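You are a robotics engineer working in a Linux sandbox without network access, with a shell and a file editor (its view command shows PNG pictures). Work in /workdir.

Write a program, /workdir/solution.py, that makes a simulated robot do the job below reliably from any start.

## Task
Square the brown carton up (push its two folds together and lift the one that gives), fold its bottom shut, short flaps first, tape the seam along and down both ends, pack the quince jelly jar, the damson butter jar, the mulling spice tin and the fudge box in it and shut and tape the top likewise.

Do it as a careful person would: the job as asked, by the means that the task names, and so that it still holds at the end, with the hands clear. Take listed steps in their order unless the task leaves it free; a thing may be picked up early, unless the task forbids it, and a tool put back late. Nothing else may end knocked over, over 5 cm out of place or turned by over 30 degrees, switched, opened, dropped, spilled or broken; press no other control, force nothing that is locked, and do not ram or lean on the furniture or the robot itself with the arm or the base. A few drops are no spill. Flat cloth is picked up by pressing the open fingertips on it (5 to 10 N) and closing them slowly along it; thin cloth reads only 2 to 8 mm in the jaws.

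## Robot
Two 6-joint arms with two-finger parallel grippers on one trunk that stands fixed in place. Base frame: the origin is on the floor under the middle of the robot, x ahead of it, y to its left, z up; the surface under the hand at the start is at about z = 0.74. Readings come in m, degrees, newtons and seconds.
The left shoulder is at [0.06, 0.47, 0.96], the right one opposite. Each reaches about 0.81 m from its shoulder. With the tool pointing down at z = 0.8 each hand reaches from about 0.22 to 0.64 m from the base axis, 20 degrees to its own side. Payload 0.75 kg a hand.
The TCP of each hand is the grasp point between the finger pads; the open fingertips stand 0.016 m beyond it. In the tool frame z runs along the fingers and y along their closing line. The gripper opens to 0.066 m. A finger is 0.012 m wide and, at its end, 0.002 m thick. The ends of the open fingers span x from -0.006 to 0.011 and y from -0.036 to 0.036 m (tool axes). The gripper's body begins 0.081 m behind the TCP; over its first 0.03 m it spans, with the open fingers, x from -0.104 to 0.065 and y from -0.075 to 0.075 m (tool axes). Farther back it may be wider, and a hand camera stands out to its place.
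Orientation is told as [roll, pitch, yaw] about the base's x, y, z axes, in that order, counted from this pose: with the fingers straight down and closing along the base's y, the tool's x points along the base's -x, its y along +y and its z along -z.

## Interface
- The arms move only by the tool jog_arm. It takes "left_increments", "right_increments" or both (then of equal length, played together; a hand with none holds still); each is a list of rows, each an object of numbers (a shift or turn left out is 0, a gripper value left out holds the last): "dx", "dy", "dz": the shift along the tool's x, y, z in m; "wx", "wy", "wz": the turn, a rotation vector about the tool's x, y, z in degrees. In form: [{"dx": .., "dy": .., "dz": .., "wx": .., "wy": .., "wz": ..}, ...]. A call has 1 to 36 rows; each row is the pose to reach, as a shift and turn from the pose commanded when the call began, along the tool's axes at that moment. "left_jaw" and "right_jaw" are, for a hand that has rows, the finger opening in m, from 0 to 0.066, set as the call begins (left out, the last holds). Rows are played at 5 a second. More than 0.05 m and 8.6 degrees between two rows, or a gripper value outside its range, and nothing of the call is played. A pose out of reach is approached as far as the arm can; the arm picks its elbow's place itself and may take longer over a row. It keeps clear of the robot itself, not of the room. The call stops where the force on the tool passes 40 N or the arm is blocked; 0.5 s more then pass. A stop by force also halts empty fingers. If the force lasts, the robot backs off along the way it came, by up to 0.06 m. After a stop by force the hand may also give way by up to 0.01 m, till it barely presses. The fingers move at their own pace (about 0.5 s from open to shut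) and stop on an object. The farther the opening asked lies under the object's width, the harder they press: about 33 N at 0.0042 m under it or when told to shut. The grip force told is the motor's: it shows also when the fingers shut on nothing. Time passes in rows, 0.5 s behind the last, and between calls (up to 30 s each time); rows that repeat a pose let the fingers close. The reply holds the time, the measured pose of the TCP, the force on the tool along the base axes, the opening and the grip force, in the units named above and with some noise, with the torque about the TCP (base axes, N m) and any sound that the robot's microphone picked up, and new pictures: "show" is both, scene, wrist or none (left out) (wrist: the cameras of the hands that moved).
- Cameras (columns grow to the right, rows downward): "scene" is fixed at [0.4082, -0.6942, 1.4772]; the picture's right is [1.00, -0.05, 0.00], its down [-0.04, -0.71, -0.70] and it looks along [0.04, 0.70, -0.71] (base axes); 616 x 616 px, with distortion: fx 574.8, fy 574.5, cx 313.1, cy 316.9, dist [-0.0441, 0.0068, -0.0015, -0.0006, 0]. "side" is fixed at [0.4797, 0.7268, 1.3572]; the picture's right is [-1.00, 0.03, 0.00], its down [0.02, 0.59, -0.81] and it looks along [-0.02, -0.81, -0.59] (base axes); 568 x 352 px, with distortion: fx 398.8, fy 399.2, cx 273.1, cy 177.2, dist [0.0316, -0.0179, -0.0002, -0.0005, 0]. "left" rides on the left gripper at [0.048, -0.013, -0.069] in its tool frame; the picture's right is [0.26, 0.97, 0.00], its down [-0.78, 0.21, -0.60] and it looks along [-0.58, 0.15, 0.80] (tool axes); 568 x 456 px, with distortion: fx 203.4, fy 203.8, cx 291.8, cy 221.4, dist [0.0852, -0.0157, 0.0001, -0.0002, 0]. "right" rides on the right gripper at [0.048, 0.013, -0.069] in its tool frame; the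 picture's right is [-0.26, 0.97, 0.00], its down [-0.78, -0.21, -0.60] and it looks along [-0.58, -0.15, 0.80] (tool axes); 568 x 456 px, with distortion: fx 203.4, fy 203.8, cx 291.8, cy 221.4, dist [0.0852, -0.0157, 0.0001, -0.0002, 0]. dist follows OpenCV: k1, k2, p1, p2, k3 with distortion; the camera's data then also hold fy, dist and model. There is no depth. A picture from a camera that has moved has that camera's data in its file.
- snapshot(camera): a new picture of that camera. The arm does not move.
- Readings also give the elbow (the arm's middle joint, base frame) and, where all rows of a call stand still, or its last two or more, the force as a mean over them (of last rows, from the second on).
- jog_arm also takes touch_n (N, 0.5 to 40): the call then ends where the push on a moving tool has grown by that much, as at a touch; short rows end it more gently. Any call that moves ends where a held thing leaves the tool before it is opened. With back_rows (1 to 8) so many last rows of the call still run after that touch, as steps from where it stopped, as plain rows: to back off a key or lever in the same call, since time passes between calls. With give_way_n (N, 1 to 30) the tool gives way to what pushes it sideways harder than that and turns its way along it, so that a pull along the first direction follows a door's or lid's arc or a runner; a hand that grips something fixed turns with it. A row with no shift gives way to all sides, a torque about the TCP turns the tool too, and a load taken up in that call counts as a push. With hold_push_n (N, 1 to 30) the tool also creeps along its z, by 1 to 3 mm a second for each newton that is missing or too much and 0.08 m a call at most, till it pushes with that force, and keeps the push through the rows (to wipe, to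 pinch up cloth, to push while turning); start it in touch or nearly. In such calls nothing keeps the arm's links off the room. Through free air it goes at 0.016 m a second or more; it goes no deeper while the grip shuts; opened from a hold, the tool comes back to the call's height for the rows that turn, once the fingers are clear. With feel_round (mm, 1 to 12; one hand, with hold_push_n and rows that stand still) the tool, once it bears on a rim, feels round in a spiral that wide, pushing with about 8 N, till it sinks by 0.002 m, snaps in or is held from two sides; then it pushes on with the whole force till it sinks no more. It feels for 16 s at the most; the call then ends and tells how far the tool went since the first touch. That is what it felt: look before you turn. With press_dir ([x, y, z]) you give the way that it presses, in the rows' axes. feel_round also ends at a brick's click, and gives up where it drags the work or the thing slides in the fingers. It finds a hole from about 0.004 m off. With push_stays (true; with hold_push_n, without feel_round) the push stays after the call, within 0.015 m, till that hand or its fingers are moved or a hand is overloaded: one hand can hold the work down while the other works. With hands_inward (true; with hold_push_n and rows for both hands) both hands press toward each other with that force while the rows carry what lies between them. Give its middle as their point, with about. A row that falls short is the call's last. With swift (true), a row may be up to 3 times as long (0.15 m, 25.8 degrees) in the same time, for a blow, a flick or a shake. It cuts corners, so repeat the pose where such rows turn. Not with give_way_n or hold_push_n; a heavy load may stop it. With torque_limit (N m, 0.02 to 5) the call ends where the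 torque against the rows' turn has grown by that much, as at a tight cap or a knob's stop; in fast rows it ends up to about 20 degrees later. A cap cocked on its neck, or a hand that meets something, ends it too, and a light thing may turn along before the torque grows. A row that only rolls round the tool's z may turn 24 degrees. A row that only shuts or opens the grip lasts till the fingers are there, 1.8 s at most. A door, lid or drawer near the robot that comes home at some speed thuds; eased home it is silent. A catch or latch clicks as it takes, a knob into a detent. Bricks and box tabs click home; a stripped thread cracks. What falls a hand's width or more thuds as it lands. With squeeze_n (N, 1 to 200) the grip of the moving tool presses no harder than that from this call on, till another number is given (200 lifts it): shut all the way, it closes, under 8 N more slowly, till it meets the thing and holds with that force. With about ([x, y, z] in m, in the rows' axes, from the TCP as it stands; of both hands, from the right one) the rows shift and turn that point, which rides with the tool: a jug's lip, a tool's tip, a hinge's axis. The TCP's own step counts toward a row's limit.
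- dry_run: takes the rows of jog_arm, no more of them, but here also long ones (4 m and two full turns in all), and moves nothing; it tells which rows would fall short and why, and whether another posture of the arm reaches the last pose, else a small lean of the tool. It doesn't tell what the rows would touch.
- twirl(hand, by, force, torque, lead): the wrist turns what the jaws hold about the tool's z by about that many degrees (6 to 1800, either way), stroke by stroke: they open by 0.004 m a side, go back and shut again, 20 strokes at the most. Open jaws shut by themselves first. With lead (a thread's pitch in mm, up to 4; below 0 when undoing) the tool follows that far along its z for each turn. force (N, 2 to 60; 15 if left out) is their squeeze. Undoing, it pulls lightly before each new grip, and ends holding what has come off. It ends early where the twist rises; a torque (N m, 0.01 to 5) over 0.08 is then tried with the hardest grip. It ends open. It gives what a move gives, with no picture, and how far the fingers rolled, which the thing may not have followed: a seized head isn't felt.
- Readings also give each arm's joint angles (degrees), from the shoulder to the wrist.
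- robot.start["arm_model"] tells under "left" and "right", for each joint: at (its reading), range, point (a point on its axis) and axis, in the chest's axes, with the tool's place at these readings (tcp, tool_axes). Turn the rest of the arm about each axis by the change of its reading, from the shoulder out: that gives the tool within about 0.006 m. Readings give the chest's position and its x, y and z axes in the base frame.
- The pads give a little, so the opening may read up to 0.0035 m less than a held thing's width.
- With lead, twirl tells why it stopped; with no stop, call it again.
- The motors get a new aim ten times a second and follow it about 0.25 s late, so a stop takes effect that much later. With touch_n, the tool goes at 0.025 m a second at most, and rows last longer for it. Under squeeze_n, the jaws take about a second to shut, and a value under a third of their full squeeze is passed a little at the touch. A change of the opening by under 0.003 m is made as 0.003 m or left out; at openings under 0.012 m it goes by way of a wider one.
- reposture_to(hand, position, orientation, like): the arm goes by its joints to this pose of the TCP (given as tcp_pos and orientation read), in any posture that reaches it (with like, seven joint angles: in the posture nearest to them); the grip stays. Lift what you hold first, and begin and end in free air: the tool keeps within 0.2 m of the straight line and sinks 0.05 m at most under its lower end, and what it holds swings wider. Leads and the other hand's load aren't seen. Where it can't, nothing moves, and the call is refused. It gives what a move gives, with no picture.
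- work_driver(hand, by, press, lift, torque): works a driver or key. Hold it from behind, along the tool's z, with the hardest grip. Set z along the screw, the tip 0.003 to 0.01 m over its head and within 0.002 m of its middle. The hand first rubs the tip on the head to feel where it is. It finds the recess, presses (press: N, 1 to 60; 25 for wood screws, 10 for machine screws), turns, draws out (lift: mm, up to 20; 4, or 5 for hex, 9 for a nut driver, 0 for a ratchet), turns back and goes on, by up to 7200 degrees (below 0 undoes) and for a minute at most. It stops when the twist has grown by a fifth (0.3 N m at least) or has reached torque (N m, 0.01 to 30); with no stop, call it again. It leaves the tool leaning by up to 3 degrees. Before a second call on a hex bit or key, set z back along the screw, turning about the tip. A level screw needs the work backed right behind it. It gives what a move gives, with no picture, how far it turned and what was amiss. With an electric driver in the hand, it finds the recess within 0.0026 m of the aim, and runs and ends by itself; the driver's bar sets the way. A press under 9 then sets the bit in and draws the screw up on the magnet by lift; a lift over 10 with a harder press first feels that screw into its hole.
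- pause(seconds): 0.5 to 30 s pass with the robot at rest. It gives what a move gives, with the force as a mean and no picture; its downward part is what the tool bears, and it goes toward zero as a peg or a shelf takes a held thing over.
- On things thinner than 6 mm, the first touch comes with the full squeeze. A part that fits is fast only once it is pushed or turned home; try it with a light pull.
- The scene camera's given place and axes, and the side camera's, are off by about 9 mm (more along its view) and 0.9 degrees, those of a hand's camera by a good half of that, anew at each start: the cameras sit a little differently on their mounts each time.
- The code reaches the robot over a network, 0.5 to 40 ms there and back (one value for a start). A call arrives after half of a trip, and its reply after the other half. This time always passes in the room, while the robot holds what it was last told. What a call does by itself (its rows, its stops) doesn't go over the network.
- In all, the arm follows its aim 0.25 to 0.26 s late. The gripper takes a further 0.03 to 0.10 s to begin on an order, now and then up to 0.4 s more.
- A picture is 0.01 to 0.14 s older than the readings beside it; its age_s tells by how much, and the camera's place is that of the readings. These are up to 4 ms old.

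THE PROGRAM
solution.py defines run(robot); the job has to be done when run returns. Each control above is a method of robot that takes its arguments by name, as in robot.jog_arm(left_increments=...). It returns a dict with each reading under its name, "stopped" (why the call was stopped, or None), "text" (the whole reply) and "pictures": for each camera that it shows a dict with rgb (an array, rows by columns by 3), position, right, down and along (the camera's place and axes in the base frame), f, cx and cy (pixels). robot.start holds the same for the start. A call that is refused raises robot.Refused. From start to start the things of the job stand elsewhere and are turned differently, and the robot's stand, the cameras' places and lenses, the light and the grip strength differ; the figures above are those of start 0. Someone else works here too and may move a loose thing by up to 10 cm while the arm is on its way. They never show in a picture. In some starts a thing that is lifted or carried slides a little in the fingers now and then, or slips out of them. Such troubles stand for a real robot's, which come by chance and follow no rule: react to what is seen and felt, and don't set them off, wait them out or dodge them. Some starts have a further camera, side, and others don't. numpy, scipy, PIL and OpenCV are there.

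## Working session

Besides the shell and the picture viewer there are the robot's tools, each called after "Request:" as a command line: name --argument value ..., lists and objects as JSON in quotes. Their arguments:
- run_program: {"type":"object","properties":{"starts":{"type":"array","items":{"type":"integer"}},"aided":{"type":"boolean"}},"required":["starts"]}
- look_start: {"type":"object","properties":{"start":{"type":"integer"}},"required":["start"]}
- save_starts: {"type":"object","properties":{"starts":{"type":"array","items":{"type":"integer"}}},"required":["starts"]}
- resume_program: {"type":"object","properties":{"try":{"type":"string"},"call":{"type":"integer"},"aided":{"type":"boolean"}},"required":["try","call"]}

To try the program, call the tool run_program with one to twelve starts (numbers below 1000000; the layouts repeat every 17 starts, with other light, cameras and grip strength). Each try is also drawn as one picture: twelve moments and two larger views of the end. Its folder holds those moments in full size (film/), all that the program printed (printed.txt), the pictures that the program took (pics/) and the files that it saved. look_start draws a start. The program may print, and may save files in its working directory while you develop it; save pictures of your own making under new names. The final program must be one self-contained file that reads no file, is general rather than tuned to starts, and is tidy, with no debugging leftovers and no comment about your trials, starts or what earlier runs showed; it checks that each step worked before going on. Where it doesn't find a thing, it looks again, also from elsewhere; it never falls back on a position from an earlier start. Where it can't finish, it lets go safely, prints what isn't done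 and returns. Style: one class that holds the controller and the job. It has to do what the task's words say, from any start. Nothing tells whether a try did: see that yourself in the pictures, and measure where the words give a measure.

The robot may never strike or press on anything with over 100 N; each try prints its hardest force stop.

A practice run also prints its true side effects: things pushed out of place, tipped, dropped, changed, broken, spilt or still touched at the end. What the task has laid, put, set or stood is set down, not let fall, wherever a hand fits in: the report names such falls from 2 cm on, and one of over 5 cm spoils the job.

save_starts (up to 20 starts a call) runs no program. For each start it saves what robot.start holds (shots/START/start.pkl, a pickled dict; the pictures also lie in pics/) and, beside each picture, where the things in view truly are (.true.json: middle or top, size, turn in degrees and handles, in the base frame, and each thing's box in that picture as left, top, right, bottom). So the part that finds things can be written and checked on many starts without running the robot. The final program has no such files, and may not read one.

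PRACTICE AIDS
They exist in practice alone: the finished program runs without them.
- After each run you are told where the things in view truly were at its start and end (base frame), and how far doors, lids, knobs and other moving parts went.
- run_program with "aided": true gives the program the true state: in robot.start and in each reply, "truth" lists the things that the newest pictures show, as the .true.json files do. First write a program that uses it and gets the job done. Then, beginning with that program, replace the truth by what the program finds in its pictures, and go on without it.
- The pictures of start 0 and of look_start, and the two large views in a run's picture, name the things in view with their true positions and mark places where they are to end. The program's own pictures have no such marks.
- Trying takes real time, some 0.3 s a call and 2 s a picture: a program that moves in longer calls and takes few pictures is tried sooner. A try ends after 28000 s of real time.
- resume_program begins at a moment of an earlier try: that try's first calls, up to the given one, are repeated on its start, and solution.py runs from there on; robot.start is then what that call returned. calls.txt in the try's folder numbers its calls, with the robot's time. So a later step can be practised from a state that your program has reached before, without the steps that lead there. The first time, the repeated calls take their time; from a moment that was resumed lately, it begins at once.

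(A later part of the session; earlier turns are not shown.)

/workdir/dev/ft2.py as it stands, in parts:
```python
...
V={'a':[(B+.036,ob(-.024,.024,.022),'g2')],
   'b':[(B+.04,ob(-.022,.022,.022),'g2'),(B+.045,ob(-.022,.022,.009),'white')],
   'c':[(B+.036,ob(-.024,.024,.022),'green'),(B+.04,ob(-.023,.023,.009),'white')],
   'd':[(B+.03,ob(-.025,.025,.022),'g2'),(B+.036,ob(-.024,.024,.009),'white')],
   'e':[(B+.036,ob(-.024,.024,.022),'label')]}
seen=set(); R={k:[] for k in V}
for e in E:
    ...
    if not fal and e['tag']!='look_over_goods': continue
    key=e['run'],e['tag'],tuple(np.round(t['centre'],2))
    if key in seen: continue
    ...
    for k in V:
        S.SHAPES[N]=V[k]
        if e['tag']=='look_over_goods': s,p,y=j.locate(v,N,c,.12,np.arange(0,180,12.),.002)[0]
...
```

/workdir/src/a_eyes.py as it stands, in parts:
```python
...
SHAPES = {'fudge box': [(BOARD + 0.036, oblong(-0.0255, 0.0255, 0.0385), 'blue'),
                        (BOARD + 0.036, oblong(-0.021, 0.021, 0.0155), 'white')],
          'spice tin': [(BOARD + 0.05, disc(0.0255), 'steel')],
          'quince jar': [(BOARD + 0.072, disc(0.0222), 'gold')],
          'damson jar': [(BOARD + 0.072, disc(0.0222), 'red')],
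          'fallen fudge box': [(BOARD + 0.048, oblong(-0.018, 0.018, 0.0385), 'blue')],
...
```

Request:
run_program --starts '[408,409,410,411,412,413,414,415]' --aided true

```text
start 408: the program ran to its end; ended at 653 s after 550 calls; force stops 0; side effects: none; picture: runs/095_start408/film.png
truly, at the start (base frame, m): quince jelly jar middle [0.616, 0.315, 0.784], turned -86.0 degrees; brown carton inside top [0.425, -0.14, 0.818], turned -90.0 degrees; damson butter jar middle [0.614, 0.225, 0.784], turned -86.0 degrees; mulling spice tin middle [0.516, 0.318, 0.773], turned -100.0 degrees; fudge box middle [0.514, 0.228, 0.766], turned -89.0 degrees; brown carton left bottom flap middle [0.385, -0.105, 0.748], turned to 0.0 degrees (shut 90.0, open 0.0); brown carton front bottom flap middle [0.381, -0.14, 0.742], turned to 0.0 degrees (shut 90.0, open 0.0); brown carton left wall middle [0.47, -0.105, 0.748], turned to 2.0 degrees (shut 90.0, open 0.0); brown carton back bottom flap middle [0.381, -0.29, 0.751], turned to 0.0 degrees (shut 90.0, open 0.0); brown carton back wall middle [0.47, -0.29, 0.751], turned to 178.0 degrees (shut 90.0, open 0.0); brown carton right bottom flap middle [0.385, -0.325, 0.744], turned to -0.0 degrees (shut 90.0, open 0.0); brown carton left top flap middle [0.555, -0.105, 0.748], turned to 0.0 degrees (shut 90.0, open 0.0); brown carton front top flap middle [0.559, -0.14, 0.742], turned to 0.0 degrees (shut 90.0, open 0.0); brown carton right wall middle [0.47, -0.325, 0.744], turned to 2.0 degrees (shut 90.0, open 0.0); brown carton back top flap middle [0.559, -0.29, 0.751], turned to 0.0 degrees (shut 90.0, open 0.0); brown carton right top flap middle [0.555, -0.325, 0.744], turned to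 -0.0 degrees (shut 90.0, open 0.0)
truly, at the end (base frame, m): brown carton middle [0.381, -0.108, 0.794], turned -180.0 degrees; quince jelly jar middle [0.376, 0.001, 0.78], turned -161.0 degrees; damson butter jar middle [0.317, -0.03, 0.784], turned 119.0 degrees; mulling spice tin middle [0.376, -0.054, 0.771], turned 1.0 degrees; fudge box middle [0.447, -0.05, 0.767], turned -176.0 degrees; brown carton back top flap middle [0.381, 0.077, 0.866], turned to -51.8 degrees (shut 90.0, open 0.0); brown carton front top flap middle [0.381, -0.138, 0.868], turned to -54.8 degrees (shut 90.0, open 0.0); brown carton left top flap middle [0.493, -0.029, 0.878], turned to 0.0 degrees (shut 90.0, open 0.0); brown carton back wall middle [0.381, 0.046, 0.792], turned to 90.0 degrees (shut 90.0, open 0.0); brown carton right top flap middle [0.269, -0.03, 0.878], turned to -0.0 degrees (shut 90.0, open 0.0); brown carton left wall middle [0.493, -0.03, 0.793], turned to 90.0 degrees (shut 90.0, open 0.0); brown carton right wall middle [0.269, -0.031, 0.793], turned to 90.0 degrees (shut 90.0, open 0.0); brown carton back bottom flap middle [0.381, 0.007, 0.742], turned to 90.2 degrees (shut 90.0, open 0.0); brown carton front bottom flap middle [0.381, -0.07, 0.743], turned to 89.2 degrees (shut 90.0, open 0.0); brown carton left bottom flap middle [0.455, -0.031, 0.747], turned to 89.9 degrees (shut 90.0, open 0.0); brown carton right bottom flap middle [0.307, -0.032, 0.747], turned to 89.9 degrees (shut 90.0, open 0.0)
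truly, parts that move: brown carton left bottom flap turns from 90 (shut) to 0 (open) degrees: 0 at the start, 0 to 105.9 on the way, 89.9 at the end; brown carton front bottom flap turns from 90 (shut) to 0 (open) degrees: 0 at the start, -6.1 to 90.3 on the way, 89.2 at the end; brown carton left wall turns from 90 (shut) to 0 (open) degrees: 2 at the start, 2 to 135 on the way, 90 at the end; brown carton back bottom flap turns from 90 (shut) to 0 (open) degrees: 0 at the start, -1.5 to 90.3 on the way, 90.2 at the end; brown carton back wall turns from 90 (shut) to 0 (open) degrees: 178 at the start, 45 to 178 on the way, 90 at the end; brown carton right bottom flap turns from 90 (shut) to 0 (open) degrees: -0 at the start, -0 to 108.8 on the way, 89.9 at the end; brown carton left top flap turns from 90 (shut) to 0 (open) degrees: 0 at the start, 0 to 0 on the way, 0 at the end; brown carton front top flap turns from 90 (shut) to 0 (open) degrees: 0 at the start, -110.5 to 6.2 on the way, -54.8 at the end

start 409: the program ran to its end; ended at 672 s after 581 calls; force stops 0; side effects: none; picture: runs/095_start409/film.png
truly, at the start (base frame, m): brown carton middle [0.42, -0.14, 0.742], turned -90.0 degrees; quince jelly jar middle [0.458, 0.311, 0.784], turned -83.0 degrees; brown carton inside top [0.375, -0.14, 0.818], turned -90.0 degrees; damson butter jar middle [0.459, 0.221, 0.784], turned -83.0 degrees; mulling spice tin middle [0.358, 0.31, 0.773], turned -97.0 degrees; fudge box middle [0.359, 0.22, 0.766], turned -86.0 degrees; preserves board middle [0.409, 0.265, 0.744], turned -89.0 degrees; brown carton left bottom flap middle [0.335, -0.105, 0.748], turned to 0.0 degrees (shut 90.0, open 0.0); brown carton front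 bottom flap middle [0.331, -0.14, 0.742], turned to 0.0 degrees (shut 90.0, open 0.0); brown carton left wall middle [0.42, -0.105, 0.748], turned to 2.0 degrees (shut 90.0, open 0.0); brown carton back bottom flap middle [0.331, -0.29, 0.751], turned to 0.0 degrees (shut 90.0, open 0.0); brown carton left top flap middle [0.505, -0.105, 0.748], turned to 0.0 degrees (shut 90.0, open 0.0); brown carton back wall middle [0.42, -0.29, 0.751], turned to 178.0 degrees (shut 90.0, open 0.0); brown carton right bottom flap middle [0.335, -0.325, 0.744], turned to -0.0 degrees (shut 90.0, open 0.0); brown carton front top flap middle [0.509, -0.14, 0.742], turned to 0.0 degrees (shut 90.0, open 0.0); brown carton right wall middle [0.42, -0.325, 0.744], turned to 2.0 degrees (shut 90.0, open 0.0)
truly, at the end (base frame, m): brown carton middle [0.344, -0.13, 0.792], turned 180.0 degrees; quince jelly jar middle [0.338, -0.02, 0.78], turned -152.0 degrees; damson butter jar middle [0.279, -0.049, 0.783], turned 128.0 degrees; mulling spice tin middle [0.342, -0.086, 0.769], turned -129.0 degrees; fudge box middle [0.406, -0.075, 0.765], turned 179.0 degrees; brown carton back top flap middle [0.342, 0.055, 0.866], turned to -52.9 degrees (shut 90.0, open 0.0); brown carton front top flap middle [0.344, -0.161, 0.865], turned to -55.6 degrees (shut 90.0, open 0.0); brown carton left top flap middle [0.455, -0.053, 0.877], turned to 0.0 degrees (shut 90.0, open 0.0); brown carton back wall middle [0.342, 0.024, 0.792], turned to 91.3 degrees (shut 90.0, open 0.0); brown carton right top flap middle [0.231, -0.052, 0.877], turned to -0.0 degrees (shut 90.0, open 0.0); brown carton left wall middle [0.455, -0.053, 0.792], turned to 88.7 degrees (shut 90.0, open 0.0); brown carton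 right wall middle [0.231, -0.052, 0.792], turned to 88.7 degrees (shut 90.0, open 0.0); brown carton back bottom flap middle [0.341, -0.014, 0.742], turned to 90.2 degrees (shut 90.0, open 0.0); brown carton front bottom flap middle [0.344, -0.091, 0.742], turned to 90.2 degrees (shut 90.0, open 0.0); brown carton left bottom flap middle [0.416, -0.054, 0.746], turned to 89.9 degrees (shut 90.0, open 0.0); brown carton right bottom flap middle [0.269, -0.051, 0.746], turned to 89.9 degrees (shut 90.0, open 0.0)
truly, parts that move: brown carton left bottom flap turns from 90 (shut) to 0 (open) degrees: 0 at the start, 0 to 104.4 on the way, 89.9 at the end; brown carton front bottom flap turns from 90 (shut) to 0 (open) degrees: 0 at the start, -5.3 to 90.3 on the way, 90.2 at the end; brown carton left wall turns from 90 (shut) to 0 (open) degrees: 2 at the start, 2 to 135 on the way, 88.7 at the end; brown carton back bottom flap turns from 90 (shut) to 0 (open) degrees: 0 at the start, -1.5 to 90.3 on the way, 90.2 at the end; brown carton left top flap turns from 90 (shut) to 0 (open) degrees: 0 at the start, 0 to 0 on the way, 0 at the end; brown carton back wall turns from 90 (shut) to 0 (open) degrees: 178 at the start, 45 to 178 on the way, 91.3 at the end; brown carton right bottom flap turns from 90 (shut) to 0 (open) degrees: -0 at the start, -0 to 108.6 on the way, 89.9 at the end; brown carton front top flap turns from 90 (shut) to 0 (open) degrees: 0 at the start, -111.4 to 4.7 on the way, -55.6 at the end
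Trying again, as the fudge box is no longer under the hand
Trying again, as the fallen spice tin slipped out of the fingers

start 410: the program ran to its end; ended at 733 s after 620 calls; force stops 0; side effects: none; picture: runs/095_start410/film.png
truly, at the start (base frame, m): brown carton middle [0.47, -0.19, 0.742], turned -90.0 degrees; quince jelly jar middle [0.487, 0.152, 0.784], turned 154.0 degrees; brown carton inside top [0.425, -0.19, 0.818], turned -90.0 degrees; damson butter jar middle [0.41, 0.199, 0.784], turned 154.0 degrees; mulling spice tin middle [0.54, 0.237, 0.773], turned 140.0 degrees; fudge box middle [0.463, 0.284, 0.766], turned 151.0 degrees; preserves board middle [0.475, 0.218, 0.744], turned 148.0 degrees; brown carton left bottom flap middle [0.385, -0.155, 0.748], turned to 0.0 degrees (shut 90.0, open 0.0); brown carton front bottom flap middle [0.381, -0.19, 0.742], turned to 0.0 degrees (shut 90.0, open 0.0); brown carton left wall middle [0.47, -0.155, 0.748], turned to 2.0 degrees (shut 90.0, open 0.0); brown carton back bottom flap middle [0.381, -0.34, 0.751], turned to 0.0 degrees (shut 90.0, open 0.0); brown carton right bottom flap middle [0.385, -0.375, 0.744], turned to -0.0 degrees (shut 90.0, open 0.0); brown carton left top flap middle [0.555, -0.155, 0.748], turned to 0.0 degrees (shut 90.0, open 0.0); brown carton back wall middle [0.47, -0.34, 0.751], turned to 178.0 degrees (shut 90.0, open 0.0); brown carton front top flap middle [0.559, -0.19, 0.742], turned to 0.0 degrees (shut 90.0, open 0.0)
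truly, at the end (base frame, m): brown carton middle [0.379, -0.111, 0.795], turned 180.0 degrees; quince jelly jar middle [0.374, -0.006, 0.78], turned 101.0 degrees; damson butter jar middle [0.312, -0.033, 0.784], turned 12.0 degrees; mulling spice tin middle [0.375, -0.078, 0.77], turned -53.0 degrees; fudge box middle [0.446, -0.058, 0.767], turned 0.0 degrees; brown carton back top flap middle [0.377, 0.074, 0.867], turned to -50.7 degrees (shut 90.0, open 0.0); brown carton front top flap middle [0.379, -0.141, 0.868], turned to -54.7 degrees (shut 90.0, open 0.0); brown carton left top flap middle [0.489, -0.033, 0.878], turned to -0.0 degrees (shut 90.0, open 0.0); brown carton back wall middle [0.376, 0.043, 0.792], turned to 91.2 degrees (shut 90.0, open 0.0); brown carton right top flap middle [0.266, -0.032, 0.878], turned to -0.0 degrees (shut 90.0, open 0.0); brown carton left wall middle [0.489, -0.034, 0.793], turned to 88.8 degrees (shut 90.0, open 0.0); brown carton right wall middle [0.266, -0.033, 0.793], turned to 88.8 degrees (shut 90.0, open 0.0); brown carton back bottom flap middle [0.376, 0.004, 0.742], turned to 90.1 degrees (shut 90.0, open 0.0); brown carton front bottom flap middle [0.379, -0.073, 0.743], turned to 89.1 degrees (shut 90.0, open 0.0); preserves board middle [0.475, 0.218, 0.744], turned 148.0 degrees; brown carton left bottom flap middle [0.451, -0.036, 0.747], turned to 89.8 degrees (shut 90.0, open 0.0)
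truly, parts that move: brown carton left bottom flap turns from 90 (shut) to 0 (open) degrees: 0 at the start, 0 to 106.4 on the way, 89.8 at the end; brown carton front bottom flap turns from 90 (shut) to 0 (open) degrees: 0 at the start, -5.3 to 90.3 on the way, 89.1 at the end; brown carton left wall turns from 90 (shut) to 0 (open) degrees: 2 at the start, 2 to 135 on the way, 88.8 at the end; brown carton back bottom flap turns from 90 (shut) to 0 (open) degrees: 0 at the start, -1.2 to 90.3 on the way, 90.1 at the end; brown carton right bottom flap turns from 90 (shut) to 0 (open) degrees: -0 at the start, -0 to 107.1 on the way, 89.8 at the end; brown carton left top flap turns from 90 (shut) to 0 (open) degrees: 0 at the start, 0 to 0 on the way, -0 at the end; brown carton back wall turns from 90 (shut) to 0 (open) degrees: 178 at the start, 45 to 178 on the way, 91.2 at the end; brown carton front top flap turns from 90 (shut) to 0 (open) degrees: 0 at the start, -110.7 to 4.9 on the way, -54.7 at the end
Trying again, as the fudge box is not in the jaws
Trying again, as the fallen fudge box is not in the jaws
Trying again, as the spice tin slipped out of the fingers

start 411: the program ran to its end; ended at 639 s after 546 calls; force stops 0; side effects: none; picture: runs/095_start411/film.png
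truly, at the start (base frame, m): brown carton middle [0.37, -0.19, 0.742], turned -90.0 degrees; quince jelly jar middle [0.373, 0.185, 0.784], turned 82.0 degrees; brown carton inside top [0.325, -0.19, 0.818], turned -90.0 degrees; damson butter jar middle [0.395, 0.272, 0.784], turned 82.0 degrees; mulling spice tin middle [0.47, 0.161, 0.773], turned 68.0 degrees; fudge box middle [0.492, 0.248, 0.766], turned 79.0 degrees; brown carton left wall middle [0.37, -0.155, 0.748], turned to 2.0 degrees (shut 90.0, open 0.0); brown carton left top flap middle [0.455, -0.155, 0.748], turned to 0.0 degrees (shut 90.0, open 0.0); brown carton front top flap middle [0.459, -0.19, 0.742], turned to 0.0 degrees (shut 90.0, open 0.0); brown carton left bottom flap middle [0.285, -0.155, 0.748], turned to 0.0 degrees (shut 90.0, open 0.0); brown carton front bottom flap middle [0.281, -0.19, 0.742], turned to 0.0 degrees (shut 90.0, open 0.0); brown carton back wall middle [0.37, -0.34, 0.751], turned to 178.0 degrees (shut 90.0, open 0.0); brown carton back top flap middle [0.459, -0.34, 0.751], turned to 0.0 degrees (shut 90.0, open 0.0); brown carton back bottom flap middle [0.281, -0.34, 0.751], turned to 0.0 degrees (shut 90.0, open 0.0); brown carton right wall middle [0.37, -0.375, 0.744], turned to 2.0 degrees (shut 90.0, open 0.0); brown carton right top flap middle [0.455, -0.375, 0.744], turned to -0.0 degrees (shut 90.0, open 0.0)
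truly, at the end (base frame, m): brown carton middle [0.345, -0.126, 0.792], turned -180.0 degrees; quince jelly jar middle [0.341, -0.015, 0.78], turned 49.0 degrees; brown carton inside top [0.345, -0.049, 0.748], turned -180.0 degrees; damson butter jar middle [0.281, -0.048, 0.783], turned -68.0 degrees; mulling spice tin middle [0.34, -0.071, 0.77], turned -177.0 degrees; fudge box middle [0.416, -0.07, 0.765], turned -179.0 degrees; brown carton back top flap middle [0.345, 0.058, 0.866], turned to -53.5 degrees (shut 90.0, open 0.0); brown carton front top flap middle [0.345, -0.157, 0.865], turned to -54.8 degrees (shut 90.0, open 0.0); brown carton left top flap middle [0.457, -0.049, 0.877], turned to 0.0 degrees (shut 90.0, open 0.0); brown carton back wall middle [0.346, 0.027, 0.792], turned to 89.6 degrees (shut 90.0, open 0.0); brown carton right top flap middle [0.233, -0.05, 0.877], turned to -0.0 degrees (shut 90.0, open 0.0); brown carton left wall middle [0.457, -0.049, 0.792], turned to 90.4 degrees (shut 90.0, open 0.0); brown carton right wall middle [0.233, -0.05, 0.792], turned to 90.4 degrees (shut 90.0, open 0.0); brown carton back bottom flap middle [0.346, -0.011, 0.742], turned to 90.2 degrees (shut 90.0, open 0.0); brown carton front bottom flap middle [0.345, -0.088, 0.742], turned to 90.2 degrees (shut 90.0, open 0.0); preserves board middle [0.432, 0.216, 0.744], turned 76.0 degrees
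truly, parts that move: brown carton left wall turns from 90 (shut) to 0 (open) degrees: 2 at the start, 2 to 135 on the way, 90.4 at the end; brown carton left top flap turns from 90 (shut) to 0 (open) degrees: 0 at the start, 0 to 0 on the way, 0 at the end; brown carton front top flap turns from 90 (shut) to 0 (open) degrees: 0 at the start, -109.9 to 5.1 on the way, -54.8 at the end; brown carton left bottom flap turns from 90 (shut) to 0 (open) degrees: 0 at the start, 0 to 106.4 on the way, 89.9 at the end; brown carton front bottom flap turns from 90 (shut) to 0 (open) degrees: 0 at the start, -7.1 to 90.3 on the way, 90.2 at the end; brown carton back wall turns from 90 (shut) to 0 (open) degrees: 178 at the start, 45 to 178 on the way, 89.6 at the end; brown carton back top flap turns from 90 (shut) to 0 (open) degrees: 0 at the start, -107.7 to 1.8 on the way, -53.5 at the end; brown carton back bottom flap turns from 90 (shut) to 0 (open) degrees: 0 at the start, -1.3 to 90.3 on the way, 90.2 at the end

start 412: the program ran to its end; ended at 626 s after 537 calls; force stops 0; side effects: none; picture: runs/095_start412/film.png
truly, at the start (base frame, m): brown carton middle [0.37, -0.04, 0.742], turned -90.0 degrees; quince jelly jar middle [0.446, 0.358, 0.784], turned -79.0 degrees; brown carton inside top [0.325, -0.04, 0.818], turned -90.0 degrees; damson butter jar middle [0.453, 0.268, 0.784], turned -79.0 degrees; mulling spice tin middle [0.347, 0.35, 0.773], turned -93.0 degrees; fudge box middle [0.354, 0.26, 0.766], turned -82.0 degrees; brown carton left bottom flap middle [0.285, -0.005, 0.748], turned to 0.0 degrees (shut 90.0, open 0.0); brown carton front bottom flap middle [0.281, -0.04, 0.742], turned to 0.0 degrees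 (shut 90.0, open 0.0); brown carton left wall middle [0.37, -0.005, 0.748], turned to 2.0 degrees (shut 90.0, open 0.0); brown carton back bottom flap middle [0.281, -0.19, 0.751], turned to 0.0 degrees (shut 90.0, open 0.0); brown carton back wall middle [0.37, -0.19, 0.751], turned to 178.0 degrees (shut 90.0, open 0.0); brown carton left top flap middle [0.455, -0.005, 0.748], turned to 0.0 degrees (shut 90.0, open 0.0); preserves board middle [0.4, 0.309, 0.744], turned -85.0 degrees; brown carton front top flap middle [0.459, -0.04, 0.742], turned to 0.0 degrees (shut 90.0, open 0.0); brown carton back top flap middle [0.459, -0.19, 0.751], turned to 0.0 degrees (shut 90.0, open 0.0)
truly, at the end (base frame, m): brown carton middle [0.341, -0.132, 0.792], turned 179.0 degrees; quince jelly jar middle [0.335, -0.023, 0.78], turned -154.0 degrees; damson butter jar middle [0.274, -0.051, 0.783], turned 127.0 degrees; mulling spice tin middle [0.335, -0.082, 0.77], turned -6.0 degrees; fudge box middle [0.403, -0.079, 0.765], turned 0.0 degrees; brown carton back top flap middle [0.338, 0.052, 0.866], turned to -52.7 degrees (shut 90.0, open 0.0); brown carton front top flap middle [0.341, -0.163, 0.865], turned to -54.8 degrees (shut 90.0, open 0.0); brown carton left top flap middle [0.451, -0.056, 0.877], turned to 0.0 degrees (shut 90.0, open 0.0); brown carton back wall middle [0.338, 0.022, 0.792], turned to 92.2 degrees (shut 90.0, open 0.0); brown carton right top flap middle [0.228, -0.053, 0.877], turned to -0.0 degrees (shut 90.0, open 0.0); brown carton left wall middle [0.451, -0.056, 0.792], turned to 87.8 degrees (shut 90.0, open 0.0); brown carton right wall middle [0.228, -0.053, 0.792], turned to 87.8 degrees (shut 90.0, open 0.0); brown carton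 back bottom flap middle [0.337, -0.016, 0.742], turned to 90.2 degrees (shut 90.0, open 0.0); brown carton front bottom flap middle [0.342, -0.093, 0.742], turned to 90.2 degrees (shut 90.0, open 0.0); brown carton left bottom flap middle [0.413, -0.057, 0.746], turned to 89.9 degrees (shut 90.0, open 0.0); brown carton right bottom flap middle [0.266, -0.052, 0.746], turned to 89.9 degrees (shut 90.0, open 0.0)
truly, parts that move: brown carton left bottom flap turns from 90 (shut) to 0 (open) degrees: 0 at the start, 0 to 103.6 on the way, 89.9 at the end; brown carton front bottom flap turns from 90 (shut) to 0 (open) degrees: 0 at the start, -5.3 to 90.3 on the way, 90.2 at the end; brown carton left wall turns from 90 (shut) to 0 (open) degrees: 2 at the start, 2 to 135 on the way, 87.8 at the end; brown carton back bottom flap turns from 90 (shut) to 0 (open) degrees: 0 at the start, -1.5 to 90.3 on the way, 90.2 at the end; brown carton back wall turns from 90 (shut) to 0 (open) degrees: 178 at the start, 45 to 178 on the way, 92.2 at the end; brown carton left top flap turns from 90 (shut) to 0 (open) degrees: 0 at the start, 0 to 0 on the way, 0 at the end; brown carton front top flap turns from 90 (shut) to 0 (open) degrees: 0 at the start, -110 to 5 on the way, -54.8 at the end; brown carton back top flap turns from 90 (shut) to 0 (open) degrees: 0 at the start, -106.2 to 1.7 on the way, -52.7 at the end
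Trying again, as the fallen fudge box is no longer under the hand

start 413: the program ran to its end; ended at 676 s after 585 calls; force stops 0; side effects: none; picture: runs/095_start413/film.png
truly, at the start (base frame, m): brown carton middle [0.42, -0.14, 0.742], turned -90.0 degrees; quince jelly jar middle [0.538, 0.287, 0.784], turned -96.0 degrees; brown carton inside top [0.375, -0.14, 0.818], turned -90.0 degrees; damson butter jar middle [0.519, 0.199, 0.784], turned -96.0 degrees; mulling spice tin middle [0.44, 0.308, 0.773], turned -110.0 degrees; fudge box middle [0.422, 0.22, 0.766], turned -99.0 degrees; brown carton left bottom flap middle [0.335, -0.105, 0.748], turned to 0.0 degrees (shut 90.0, open 0.0); brown carton front bottom flap middle [0.331, -0.14, 0.742], turned to 0.0 degrees (shut 90.0, open 0.0); brown carton left wall middle [0.42, -0.105, 0.748], turned to 2.0 degrees (shut 90.0, open 0.0); brown carton back bottom flap middle [0.331, -0.29, 0.751], turned to 0.0 degrees (shut 90.0, open 0.0); brown carton left top flap middle [0.505, -0.105, 0.748], turned to 0.0 degrees (shut 90.0, open 0.0); brown carton back wall middle [0.42, -0.29, 0.751], turned to 178.0 degrees (shut 90.0, open 0.0); brown carton front top flap middle [0.509, -0.14, 0.742], turned to 0.0 degrees (shut 90.0, open 0.0); preserves board middle [0.48, 0.254, 0.744], turned -102.0 degrees; brown carton back top flap middle [0.509, -0.29, 0.751], turned to 0.0 degrees (shut 90.0, open 0.0)
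truly, at the end (base frame, m): brown carton middle [0.338, -0.131, 0.795], turned -180.0 degrees; quince jelly jar middle [0.329, -0.021, 0.78], turned -165.0 degrees; damson butter jar middle [0.272, -0.05, 0.784], turned 115.0 degrees; mulling spice tin middle [0.332, -0.086, 0.769], turned 118.0 degrees; fudge box middle [0.398, -0.07, 0.767], turned -176.0 degrees; brown carton back top flap middle [0.332, 0.054, 0.866], turned to -52.2 degrees (shut 90.0, open 0.0); brown carton front top flap middle [0.338, -0.161, 0.867], turned to -56.0 degrees (shut 90.0, open 0.0); brown carton left top flap middle [0.447, -0.052, 0.878], turned to 0.0 degrees (shut 90.0, open 0.0); brown carton back wall middle [0.333, 0.023, 0.792], turned to 91.7 degrees (shut 90.0, open 0.0); brown carton right top flap middle [0.223, -0.054, 0.878], turned to -0.0 degrees (shut 90.0, open 0.0); brown carton left wall middle [0.447, -0.053, 0.794], turned to 88.3 degrees (shut 90.0, open 0.0); brown carton right wall middle [0.223, -0.055, 0.794], turned to 88.3 degrees (shut 90.0, open 0.0); brown carton back bottom flap middle [0.333, -0.016, 0.742], turned to 90.2 degrees (shut 90.0, open 0.0); brown carton front bottom flap middle [0.337, -0.094, 0.743], turned to 89.1 degrees (shut 90.0, open 0.0); brown carton left bottom flap middle [0.409, -0.055, 0.747], turned to 89.9 degrees (shut 90.0, open 0.0); brown carton right bottom flap middle [0.261, -0.054, 0.747], turned to 89.9 degrees (shut 90.0, open 0.0)
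truly, parts that move: brown carton left bottom flap turns from 90 (shut) to 0 (open) degrees: 0 at the start, 0 to 104.2 on the way, 89.9 at the end; brown carton front bottom flap turns from 90 (shut) to 0 (open) degrees: 0 at the start, -5.6 to 90.3 on the way, 89.1 at the end; brown carton left wall turns from 90 (shut) to 0 (open) degrees: 2 at the start, 2 to 135 on the way, 88.3 at the end; brown carton back bottom flap turns from 90 (shut) to 0 (open) degrees: 0 at the start, -1.5 to 90.3 on the way, 90.2 at the end; brown carton left top flap turns from 90 (shut) to 0 (open) degrees: 0 at the start, 0 to 0 on the way, 0 at the end; brown carton back wall turns from 90 (shut) to 0 (open) degrees: 178 at the start, 45 to 178 on the way, 91.7 at the end; brown carton front top flap turns from 90 (shut) to 0 (open) degrees: 0 at the start, -112.8 to 5.5 on the way, -56 at the end; brown carton back top flap turns from 90 (shut) to 0 (open) degrees: 0 at the start, -106.1 to 1.6 on the way, -52.2 at the end

start 414: the program ran to its end; ended at 601 s after 519 calls; force stops 0; side effects: none; picture: runs/095_start414/film.png
truly, at the start (base frame, m): brown carton middle [0.37, -0.14, 0.742], turned -90.0 degrees; quince jelly jar middle [0.354, 0.187, 0.784], turned -173.0 degrees; brown carton inside top [0.325, -0.14, 0.818], turned -90.0 degrees; damson butter jar middle [0.264, 0.185, 0.784], turned -173.0 degrees; mulling spice tin middle [0.352, 0.287, 0.773], turned 173.0 degrees; fudge box middle [0.262, 0.285, 0.766], turned -176.0 degrees; brown carton left wall middle [0.37, -0.105, 0.748], turned to 2.0 degrees (shut 90.0, open 0.0); brown carton left bottom flap middle [0.285, -0.105, 0.748], turned to 0.0 degrees (shut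 90.0, open 0.0); brown carton front bottom flap middle [0.281, -0.14, 0.742], turned to 0.0 degrees (shut 90.0, open 0.0); brown carton left top flap middle [0.455, -0.105, 0.748], turned to 0.0 degrees (shut 90.0, open 0.0); brown carton front top flap middle [0.459, -0.14, 0.742], turned to 0.0 degrees (shut 90.0, open 0.0); brown carton back wall middle [0.37, -0.29, 0.751], turned to 178.0 degrees (shut 90.0, open 0.0); brown carton back bottom flap middle [0.281, -0.29, 0.751], turned to 0.0 degrees (shut 90.0, open 0.0); preserves board middle [0.308, 0.236, 0.744], turned -179.0 degrees; brown carton back top flap middle [0.459, -0.29, 0.751], turned to 0.0 degrees (shut 90.0, open 0.0); brown carton right wall middle [0.37, -0.325, 0.744], turned to 2.0 degrees (shut 90.0, open 0.0)
truly, at the end (base frame, m): brown carton middle [0.345, -0.129, 0.792], turned 180.0 degrees; quince jelly jar middle [0.339, -0.021, 0.78], turned 141.0 degrees; damson butter jar middle [0.28, -0.049, 0.783], turned 62.0 degrees; mulling spice tin middle [0.343, -0.089, 0.769], turned 179.0 degrees; fudge box middle [0.411, -0.067, 0.765], turned 178.0 degrees; brown carton back top flap middle [0.346, 0.056, 0.865], turned to -54.0 degrees (shut 90.0, open 0.0); brown carton front top flap middle [0.344, -0.16, 0.865], turned to -55.0 degrees (shut 90.0, open 0.0); brown carton left top flap middle [0.457, -0.053, 0.877], turned to 0.0 degrees (shut 90.0, open 0.0); brown carton right top flap middle [0.233, -0.051, 0.877], turned to -0.0 degrees (shut 90.0, open 0.0); brown carton back wall middle [0.346, 0.025, 0.792], turned to 90.2 degrees (shut 90.0, open 0.0); brown carton left wall middle [0.457, -0.053, 0.792], turned to 89.8 degrees (shut 90.0, open 0.0); brown carton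 right wall middle [0.233, -0.051, 0.792], turned to 89.8 degrees (shut 90.0, open 0.0); brown carton back bottom flap middle [0.345, -0.013, 0.742], turned to 90.2 degrees (shut 90.0, open 0.0); brown carton front bottom flap middle [0.345, -0.091, 0.742], turned to 90.2 degrees (shut 90.0, open 0.0); preserves board middle [0.308, 0.236, 0.744], turned -179.0 degrees; brown carton left bottom flap middle [0.419, -0.053, 0.746], turned to 89.9 degrees (shut 90.0, open 0.0)
truly, parts that move: brown carton left wall turns from 90 (shut) to 0 (open) degrees: 2 at the start, 2 to 135 on the way, 89.8 at the end; brown carton left bottom flap turns from 90 (shut) to 0 (open) degrees: 0 at the start, 0 to 106.2 on the way, 89.9 at the end; brown carton front bottom flap turns from 90 (shut) to 0 (open) degrees: 0 at the start, -4.7 to 90.3 on the way, 90.2 at the end; brown carton left top flap turns from 90 (shut) to 0 (open) degrees: 0 at the start, 0 to 0 on the way, 0 at the end; brown carton front top flap turns from 90 (shut) to 0 (open) degrees: 0 at the start, -110.1 to 5.7 on the way, -55 at the end; brown carton back wall turns from 90 (shut) to 0 (open) degrees: 178 at the start, 45 to 178 on the way, 90.2 at the end; brown carton back bottom flap turns from 90 (shut) to 0 (open) degrees: 0 at the start, -1.5 to 90.3 on the way, 90.2 at the end; brown carton back top flap turns from 90 (shut) to 0 (open) degrees: 0 at the start, -108.3 to 3.7 on the way, -54 at the end

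start 415: the program ran to its end; ended at 633 s after 531 calls; force stops 0; side effects: mulling tin was dropped, not set down; mulling spice tin was let fall 5 cm into its place; picture: runs/095_start415/film.png
truly, at the start (base frame, m): brown carton middle [0.47, -0.09, 0.742], turned -90.0 degrees; quince jelly jar middle [0.573, 0.348, 0.784], turned -101.0 degrees; brown carton inside top [0.425, -0.09, 0.818], turned -90.0 degrees; damson butter jar middle [0.547, 0.262, 0.784], turned -101.0 degrees; mulling spice tin middle [0.477, 0.377, 0.773], turned -115.0 degrees; fudge box middle [0.452, 0.29, 0.766], turned -104.0 degrees; brown carton left bottom flap middle [0.385, -0.055, 0.748], turned to 0.0 degrees (shut 90.0, open 0.0); brown carton front bottom flap middle [0.381, -0.09, 0.742], turned to 0.0 degrees (shut 90.0, open 0.0); brown carton left wall middle [0.47, -0.055, 0.748], turned to 2.0 degrees (shut 90.0, open 0.0); preserves board middle [0.512, 0.319, 0.744], turned -107.0 degrees; brown carton back bottom flap middle [0.381, -0.24, 0.751], turned to 0.0 degrees (shut 90.0, open 0.0); brown carton back wall middle [0.47, -0.24, 0.751], turned to 178.0 degrees (shut 90.0, open 0.0); brown carton left top flap middle [0.555, -0.055, 0.748], turned to 0.0 degrees (shut 90.0, open 0.0); brown carton right bottom flap middle [0.385, -0.275, 0.744], turned to -0.0 degrees (shut 90.0, open 0.0); brown carton front top flap middle [0.559, -0.09, 0.742], turned to 0.0 degrees (shut 90.0, open 0.0); brown carton right wall middle [0.47, -0.275, 0.744], turned to 2.0 degrees (shut 90.0, open 0.0)
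truly, at the end (base frame, m): brown carton middle [0.377, -0.14, 0.792], turned 180.0 degrees; quince jelly jar middle [0.573, 0.348, 0.784], turned -101.0 degrees; damson butter jar middle [0.547, 0.262, 0.784], turned -101.0 degrees; mulling spice tin middle [0.51, 0.307, 0.774], turned 21.0 degrees; fudge box middle [0.439, -0.08, 0.766], turned 178.0 degrees; brown carton front top flap middle [0.377, -0.172, 0.864], turned to -56.3 degrees (shut 90.0, open 0.0); preserves board middle [0.512, 0.319, 0.744], turned -107.0 degrees; brown carton left top flap middle [0.488, -0.064, 0.878], turned to 0.0 degrees (shut 90.0, open 0.0); brown carton right top flap middle [0.264, -0.063, 0.878], turned to -0.0 degrees (shut 90.0, open 0.0); brown carton front bottom flap middle [0.377, -0.101, 0.742], turned to 89.4 degrees (shut 90.0, open 0.0); brown carton left wall middle [0.488, -0.063, 0.793], turned to 88.8 degrees (shut 90.0, open 0.0); brown carton right wall middle [0.264, -0.062, 0.793], turned to 88.8 degrees (shut 90.0, open 0.0); brown carton back top flap middle [0.375, 0.044, 0.867], turned to -54.6 degrees (shut 90.0, open 0.0); brown carton left bottom flap middle [0.45, -0.063, 0.746], turned to 89.9 degrees (shut 90.0, open 0.0); brown carton right bottom flap middle [0.302, -0.061, 0.746], turned to 89.9 degrees (shut 90.0, open 0.0); brown carton back wall middle [0.375, 0.014, 0.794], turned to 91.2 degrees (shut 90.0, open 0.0)
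truly, parts that move: brown carton left bottom flap turns from 90 (shut) to 0 (open) degrees: 0 at the start, 0 to 105.6 on the way, 89.9 at the end; brown carton front bottom flap turns from 90 (shut) to 0 (open) degrees: 0 at the start, -4.6 to 90.3 on the way, 89.4 at the end; brown carton left wall turns from 90 (shut) to 0 (open) degrees: 2 at the start, 2 to 135 on the way, 88.8 at the end; brown carton back bottom flap turns from 90 (shut) to 0 (open) degrees: 0 at the start, -1.5 to 90.3 on the way, 90.2 at the end; brown carton back wall turns from 90 (shut) to 0 (open) degrees: 178 at the start, 45 to 178 on the way, 91.2 at the end; brown carton left top flap turns from 90 (shut) to 0 (open) degrees: 0 at the start, 0 to 0 on the way, 0 at the end; brown carton right bottom flap turns from 90 (shut) to 0 (open) degrees: -0 at the start, -0 to 106.6 on the way, 89.9 at the end; brown carton front top flap turns from 90 (shut) to 0 (open) degrees: 0 at the start, -112.9 to 5.2 on the way, -56.3 at the end
Trying again, as the fudge box is no longer under the hand
Trying again, as the fallen spice tin is no longer under the hand
Trying again, as the fallen spice tin is no longer under the hand
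Trying again, as the fallen spice tin is no longer under the hand
Trying again, as the fallen spice tin is no longer under the hand
```

```bash
cd /workdir/runs; cat > ../dev/tp.sh <<'E'
for s in /workdir/runs/$1; do echo "## ${s##*/}"; awk 'index($0,"=== 9")==1{p=1} p' $s/out.txt | grep -E "lie#|BAD lie|RETRY|FAILED|packed#.*(fallen|False)|refine#[0-9]* *fal" | grep -v "lie#[0-9]*  \(qui\|dam\)" | awk '!/lie#/ || /TRUE.*\] ([4-9][0-9]|1[0-9][0-9]) /' | sed -E 's/\[ +/[/g; s/ +/ /g; s/ \[0\.7[0-9]*, 0\.[78][0-9]*\]$//' | cut -c1-140; done
E
bash ../dev/tp.sh "095_*" | awk '/refine/{printf "%s;", $3" "$4" "$5" "$6" "$7; r=1; next} r{print ""; r=0} {print}'
```

```text
## 095_start408
 lie#79 spi[522 230]ERR[-12 7] y0 0.81 fal[530 218]ERR[-4 -5]-15 y192 0.92 TRUE [0.534, 0.223, 0.774] 90 27.0
216]ERR[2 -7]-3 0.87  ;214]ERR[4 -9]4 0.88  ;212]ERR[4 -11]-2 0.79  ;
 packed#84 fallen spice tin True
## 095_start409
 RETRY the fudge box is no longer under the hand
 lie#82 spi[380 198]ERR[-10 4] y0 0.73 fal[382 192]ERR[-8 -2]-8 y348 0.93 TRUE [0.39, 0.194, 0.774] 89 -4.0
194]ERR[-4 0]4 1.01  ;194]ERR[-2 0]4 0.83  ;196]ERR[-1 2]-0 0.62  ;
 RETRY the fallen spice tin slipped out of the fingers
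 lie#89 spi[403 217]ERR[-2 3] y0 1.56 fal[409 229]ERR[4 15]22 y336 0.58 TRUE [0.405, 0.214, 0.773] 180 -46.0
## 095_start410
 RETRY the fudge box is not in the jaws
 BAD lie fudge box
34]ERR[-41 24]86 0.84  ;25]ERR[-39 15]-86 0.75  ;25]ERR[-32 15]89 0.72  ;
 RETRY the fallen fudge box is not in the jaws
 RETRY the spice tin slipped out of the fingers
## 095_start411
 lie#75 spi[379 177]ERR[-130 37] y0 0.96 fal[503 139]ERR[-6 -1]-4 y156 0.74 TRUE [0.509, 0.14, 0.774] 90 160.0
132]ERR[-11 -8]-7 0.84  ;125]ERR[-7 -15]-4 0.84  ;125]ERR[-7 -15]-6 0.80  ;
 packed#81 fallen spice tin True
## 095_start412
 BAD lie fudge box
273]ERR[-23 77]-6 0.66  ;197]ERR[-12 1]1 0.93  ;209]ERR[-8 13]7 1.05  ;
 RETRY the fallen fudge box is no longer under the hand
 lie#71 spi[327 193]ERR[-3 -1] y0 1.42 fal[329 189]ERR[-1 -5]-74 y336 0.66 TRUE [0.33, 0.194, 0.769] 170 -130.0
 lie#78 spi[362 250]ERR[-13 9] y0 0.96 fal[372 242]ERR[-3 1]7 y204 0.96 TRUE [0.375, 0.241, 0.774] 90 17.0
241]ERR[-2 0]8 0.99  ;235]ERR[-1 -6]4 0.86  ;233]ERR[-2 -8]-2 0.75  ;
 packed#83 fallen spice tin True
## 095_start413
 lie#80 spi[420 203]ERR[3 2] y0 1.70 fal[422 203]ERR[5 2]-53 y336 0.61 TRUE [0.417, 0.201, 0.773] 180 -151.0
 lie#87 spi[431 215]ERR[4 1] y0 1.60 fal[431 215]ERR[4 1]-16 y336 0.55 TRUE [0.427, 0.214, 0.773] 180 172.0
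## 095_start414
 lie#72 spi[364 185]ERR[-70 3] y0 0.92 fal[422 183]ERR[-12 1]-3 y336 0.75 TRUE [0.434, 0.182, 0.766] 90 159.0
181]ERR[-4 -1]-2 1.20  ;185]ERR[-1 3]0 0.82  ;187]ERR[-6 5]-8 0.73  ;
 packed#77 fallen spice tin True
## 095_start415
 RETRY the fudge box is no longer under the hand
 lie#80 spi[497 307]ERR[-13 0] y0 0.76 fal[501 311]ERR[-9 4]-9 y12 0.92 TRUE [0.51, 0.307, 0.774] 90 21.0
314]ERR[-6 7]2 1.05  ;309]ERR[-5 2]-3 0.78  ;297]ERR[0 -10]-3 0.76  ;
 RETRY the fallen spice tin is no longer under the hand
 lie#87 spi[499 307]ERR[-11 0] y0 0.79 fal[503 311]ERR[-7 4]-9 y12 0.96 TRUE [0.51, 0.307, 0.774] 90 21.0
314]ERR[-6 7]-2 1.05  ;310]ERR[-6 3]-3 0.80  ;298]ERR[0 -9]0 0.82  ;
 RETRY the fallen spice tin is no longer under the hand
 lie#94 spi[498 307]ERR[-12 0] y0 0.79 fal[500 309]ERR[-10 2]-9 y12 0.97 TRUE [0.51, 0.307, 0.774] 90 21.0
311]ERR[-6 4]-3 0.95  ;300]ERR[-2 -7]2 0.84  ;
 RETRY the fallen spice tin is no longer under the hand
 lie#100 spi[498 307]ERR[-12 0] y0 0.80 fal[502 311]ERR[-8 4]-9 y12 0.99 TRUE [0.51, 0.307, 0.774] 90 21.0
314]ERR[-5 7]-2 1.06  ;309]ERR[-5 2]-3 0.81  ;297]ERR[0 -10]0 0.82  ;
 RETRY the fallen spice tin is no longer under the hand
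 lie#107 spi[499 307]ERR[-11 0] y0 0.78 fal[501 309]ERR[-9 2]-9 y12 0.96 TRUE [0.51, 0.307, 0.774] 90 21.0
314]ERR[-6 7]-2 1.07  ;302]ERR[-3 -5]2 0.81  ;
=== FAILED Traceback (most recent call last):
```

```bash
cd /workdir/runs; for s in 095_start410 095_start412; do echo "## $s"; awk 'index($0,"=== 9")==1{p=1} index($0,"=== 10")==1{p=0} p' $s/out.txt | grep -E "^---|lie#[0-9]*  fud|BAD lie|RETRY|FAILED|packed#|refine#" | sed -E 's/\[ +/[/g; s/ +/ /g' | cut -c1-150; done; grep -h "lie#[0-9]*  fud" 095_*/out.txt | sed -E 's/.*TRUE \[[^]]*\] ([0-9]+) .*/\1/' | sort -n | uniq -c | tr '\n' ' '
```

```text
## 095_start410
--- tip fudge box call=262
 refine#37 fud[461 286]ERR[-2 2]0 1.78
 refine#38 fud[459 284]ERR[-4 0]-1 1.92
 refine#39 fud[459 283]ERR[-4 -1]-1 1.85
 lie#43 fud[356 99]ERR[-5 5]3 y96 1.49 fal[358 107]ERR[-3 13]3 y276 0.77 TRUE [0.361, 0.094, 0.758] 0 93.0 [0.74, 0.776]
--- tip fudge box call=293
 refine#44 fud[355 94]ERR[-6 0]0 1.90
 refine#45 fud[352 93]ERR[-9 -1]-2 1.41
 refine#46 fud[351 92]ERR[-8 1]-2 1.13
 RETRY the fudge box is not in the jaws
 lie#50 fud[444 299]ERR[129 289]71 y156 0.48 fal[402 201]ERR[87 191]23 y288 0.51 TRUE [0.315, 0.01, 0.758] 0 85.0 [0.74, 0.776]
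 BAD lie fudge box
 refine#51 fal[274 34]ERR[-41 24]86 0.84
 refine#53 fal[276 25]ERR[-39 15]-86 0.75
 refine#54 fal[283 25]ERR[-32 15]89 0.72
 RETRY the fallen fudge box is not in the jaws
 lie#58 fud[322 11]ERR[-3 6]5 y84 1.64 fal[318 15]ERR[-7 10]-7 y252 1.04 TRUE [0.325, 0.005, 0.758] 0 79.0 [0.74, 0.776]
 refine#59 fud[319 5]ERR[-6 0]0 1.84
 refine#61 fud[316 6]ERR[-9 1]0 1.31
 refine#62 fud[315 7]ERR[-10 2]0 1.06
 packed#65 fudge box True
## 095_start412
--- tip fudge box call=252
 refine#37 fud[353 260]ERR[-1 0]-0 2.00
 refine#38 fud[354 260]ERR[0 0]-0 1.82
 refine#39 fud[353 259]ERR[-1 -1]-0 1.79
 lie#43 fud[500 194]ERR[-5 -1]-7 y0 1.13 fal[474 216]ERR[-31 21]89 y276 0.68 TRUE [0.505, 0.195, 0.762] 6 -173.0 [0.74, 0.784]
--- tip fudge box call=283
 refine#44 fud[504 195]ERR[-1 0]-2 1.63
 refine#45 fud[503 195]ERR[-2 0]-2 1.41
 refine#46 fud[503 196]ERR[-2 1]-4 1.27
 lie#50 fud[254 205]ERR[2 9]-5 y0 0.74 fal[254 199]ERR[2 3]-89 y276 0.67 TRUE [0.252, 0.196, 0.758] 0 5.0 [0.74, 0.776]
 BAD lie fudge box
 refine#51 fal[229 273]ERR[-23 77]-6 0.66
 refine#52 fal[240 197]ERR[-12 1]1 0.93
 refine#53 fal[244 209]ERR[-8 13]7 1.05
 RETRY the fallen fudge box is no longer under the hand
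 lie#57 fud[250 198]ERR[-2 2]-5 y0 1.41 fal[248 204]ERR[-4 8]7 y12 0.83 TRUE [0.252, 0.196, 0.758] 0 5.0 [0.74, 0.776]
 refine#58 fud[251 197]ERR[-1 1]-0 1.90
 refine#59 fud[251 199]ERR[-1 3]-0 1.58
 refine#60 fud[248 202]ERR[-4 6]-0 1.40
 packed#63 fudge box True
     17 0       1 6       1 7       2 8       1 10       1 11       1 12 
```

```bash
cd /workdir/dev; python3 fallen.py "094_*" "095_*"; python3 - <<'E'
s=open('ft2.py').read()
i=s.index("V={"); j=s.index("seen=set()")
s=s[:i]+"""V={'b':[(B+.04,ob(-.022,.022,.022),'g2'),(B+.045,ob(-.022,.022,.009),'white')],
   'f':[(B+.045,ob(-.02,.02,.022),'g2'),(B+.049,ob(-.019,.019,.009),'white')],
   'g':[(B+.046,ob(-.022,.022,.022),'g2'),(B+.05,ob(-.021,.021,.009),'white')],
   'h':[(B+.049,ob(-.02,.02,.022),'g2'),(B+.05,ob(-.018,.018,.01),'white')],
   'i':[(B+.043,ob(-.022,.022,.021),'g2'),(B+.048,ob(-.021,.021,.0095),'white')]}
"""+s[j:]
s=s.replace("key=e['run'],e['tag'],","key=e['run'],e['tag'],e['k']%2*(e['tag'][0]=='k'),").replace("        S.SHAPES[N]=V[k]","        S.SHAPES[N]=[(h-(.008 if t['centre'][2]<.769 and fal else 0),o,cc) for h,o,cc in V[k]]")
open('ft2.py','w').write(s)
E
python3 ft2.py
```

```text
532
b
   1 loo 16 score [0.65 0.9  1.1 ] minus st [-0.49 -0.14  0.08  0.29] err [ 6.  8. 14.] yaw [ 4.  8. 24.]
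   0 loo 31 score [0.46 0.64 1.09] minus st [-1.14 -0.87 -0.79 -0.06]
   1 see 16 score [0.84 1.02 1.2 ] err [ 6.  8. 11.] yaw [ 3.  4. 10.]
   1 kee 33 score [0.61 0.84 1.13] err [ 8. 14. 17.] yaw [ 4. 24. 89.]
f
   1 loo 16 score [0.69 0.86 1.07] minus st [-0.47 -0.1   0.03  0.26] err [ 7. 10. 35.] yaw [ 6. 12. 20.]
   0 loo 31 score [0.46 0.63 1.09] minus st [-1.12 -0.88 -0.78 -0.1 ]
   1 see 16 score [0.82 0.98 1.17] err [ 7. 10. 16.] yaw [ 3.  6. 85.]
   1 kee 33 score [0.71 0.87 1.17] err [ 6.  9. 16.] yaw [ 4. 14. 90.]
g
   1 loo 16 score [0.61 0.9  1.06] minus st [-0.48 -0.12  0.06  0.29] err [ 9. 12. 12.] yaw [ 4.  7. 12.]
   0 loo 31 score [0.45 0.63 1.06] minus st [-1.13 -0.88 -0.8  -0.08]
   1 see 16 score [0.89 1.06 1.24] err [ 6.  8. 12.] yaw [ 2.  4. 12.]
   1 kee 33 score [0.55 0.85 1.13] err [ 6. 10. 17.] yaw [ 4. 14. 88.]
h
   1 loo 16 score [0.68 0.81 1.03] minus st [-0.5  -0.12  0.02  0.27] err [ 8.  9. 58.] yaw [ 4.  7. 50.]
   0 loo 31 score [0.44 0.65 1.04] minus st [-1.08 -0.86 -0.79 -0.08]
   1 see 16 score [0.8  1.04 1.18] err [ 5.  7. 11.] yaw [ 3.  6. 83.]
   1 kee 33 score [0.74 0.95 1.12] err [ 5.  7. 18.] yaw [ 4.  8. 84.]
i
   1 loo 16 score [0.64 0.89 1.08] minus st [-0.54 -0.13  0.06  0.24] err [ 7. 11. 12.] yaw [ 6.  9. 15.]
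   0 loo 31 score [0.44 0.64 1.07] minus st [-1.14 -0.86 -0.79 -0.07]
   1 see 16 score [0.88 1.06 1.18] err [ 5.  8. 11.] yaw [3. 4. 8.]
   1 kee 33 score [0.63 0.86 1.17] err [ 7. 11. 16.] yaw [ 6. 83. 90.]
```

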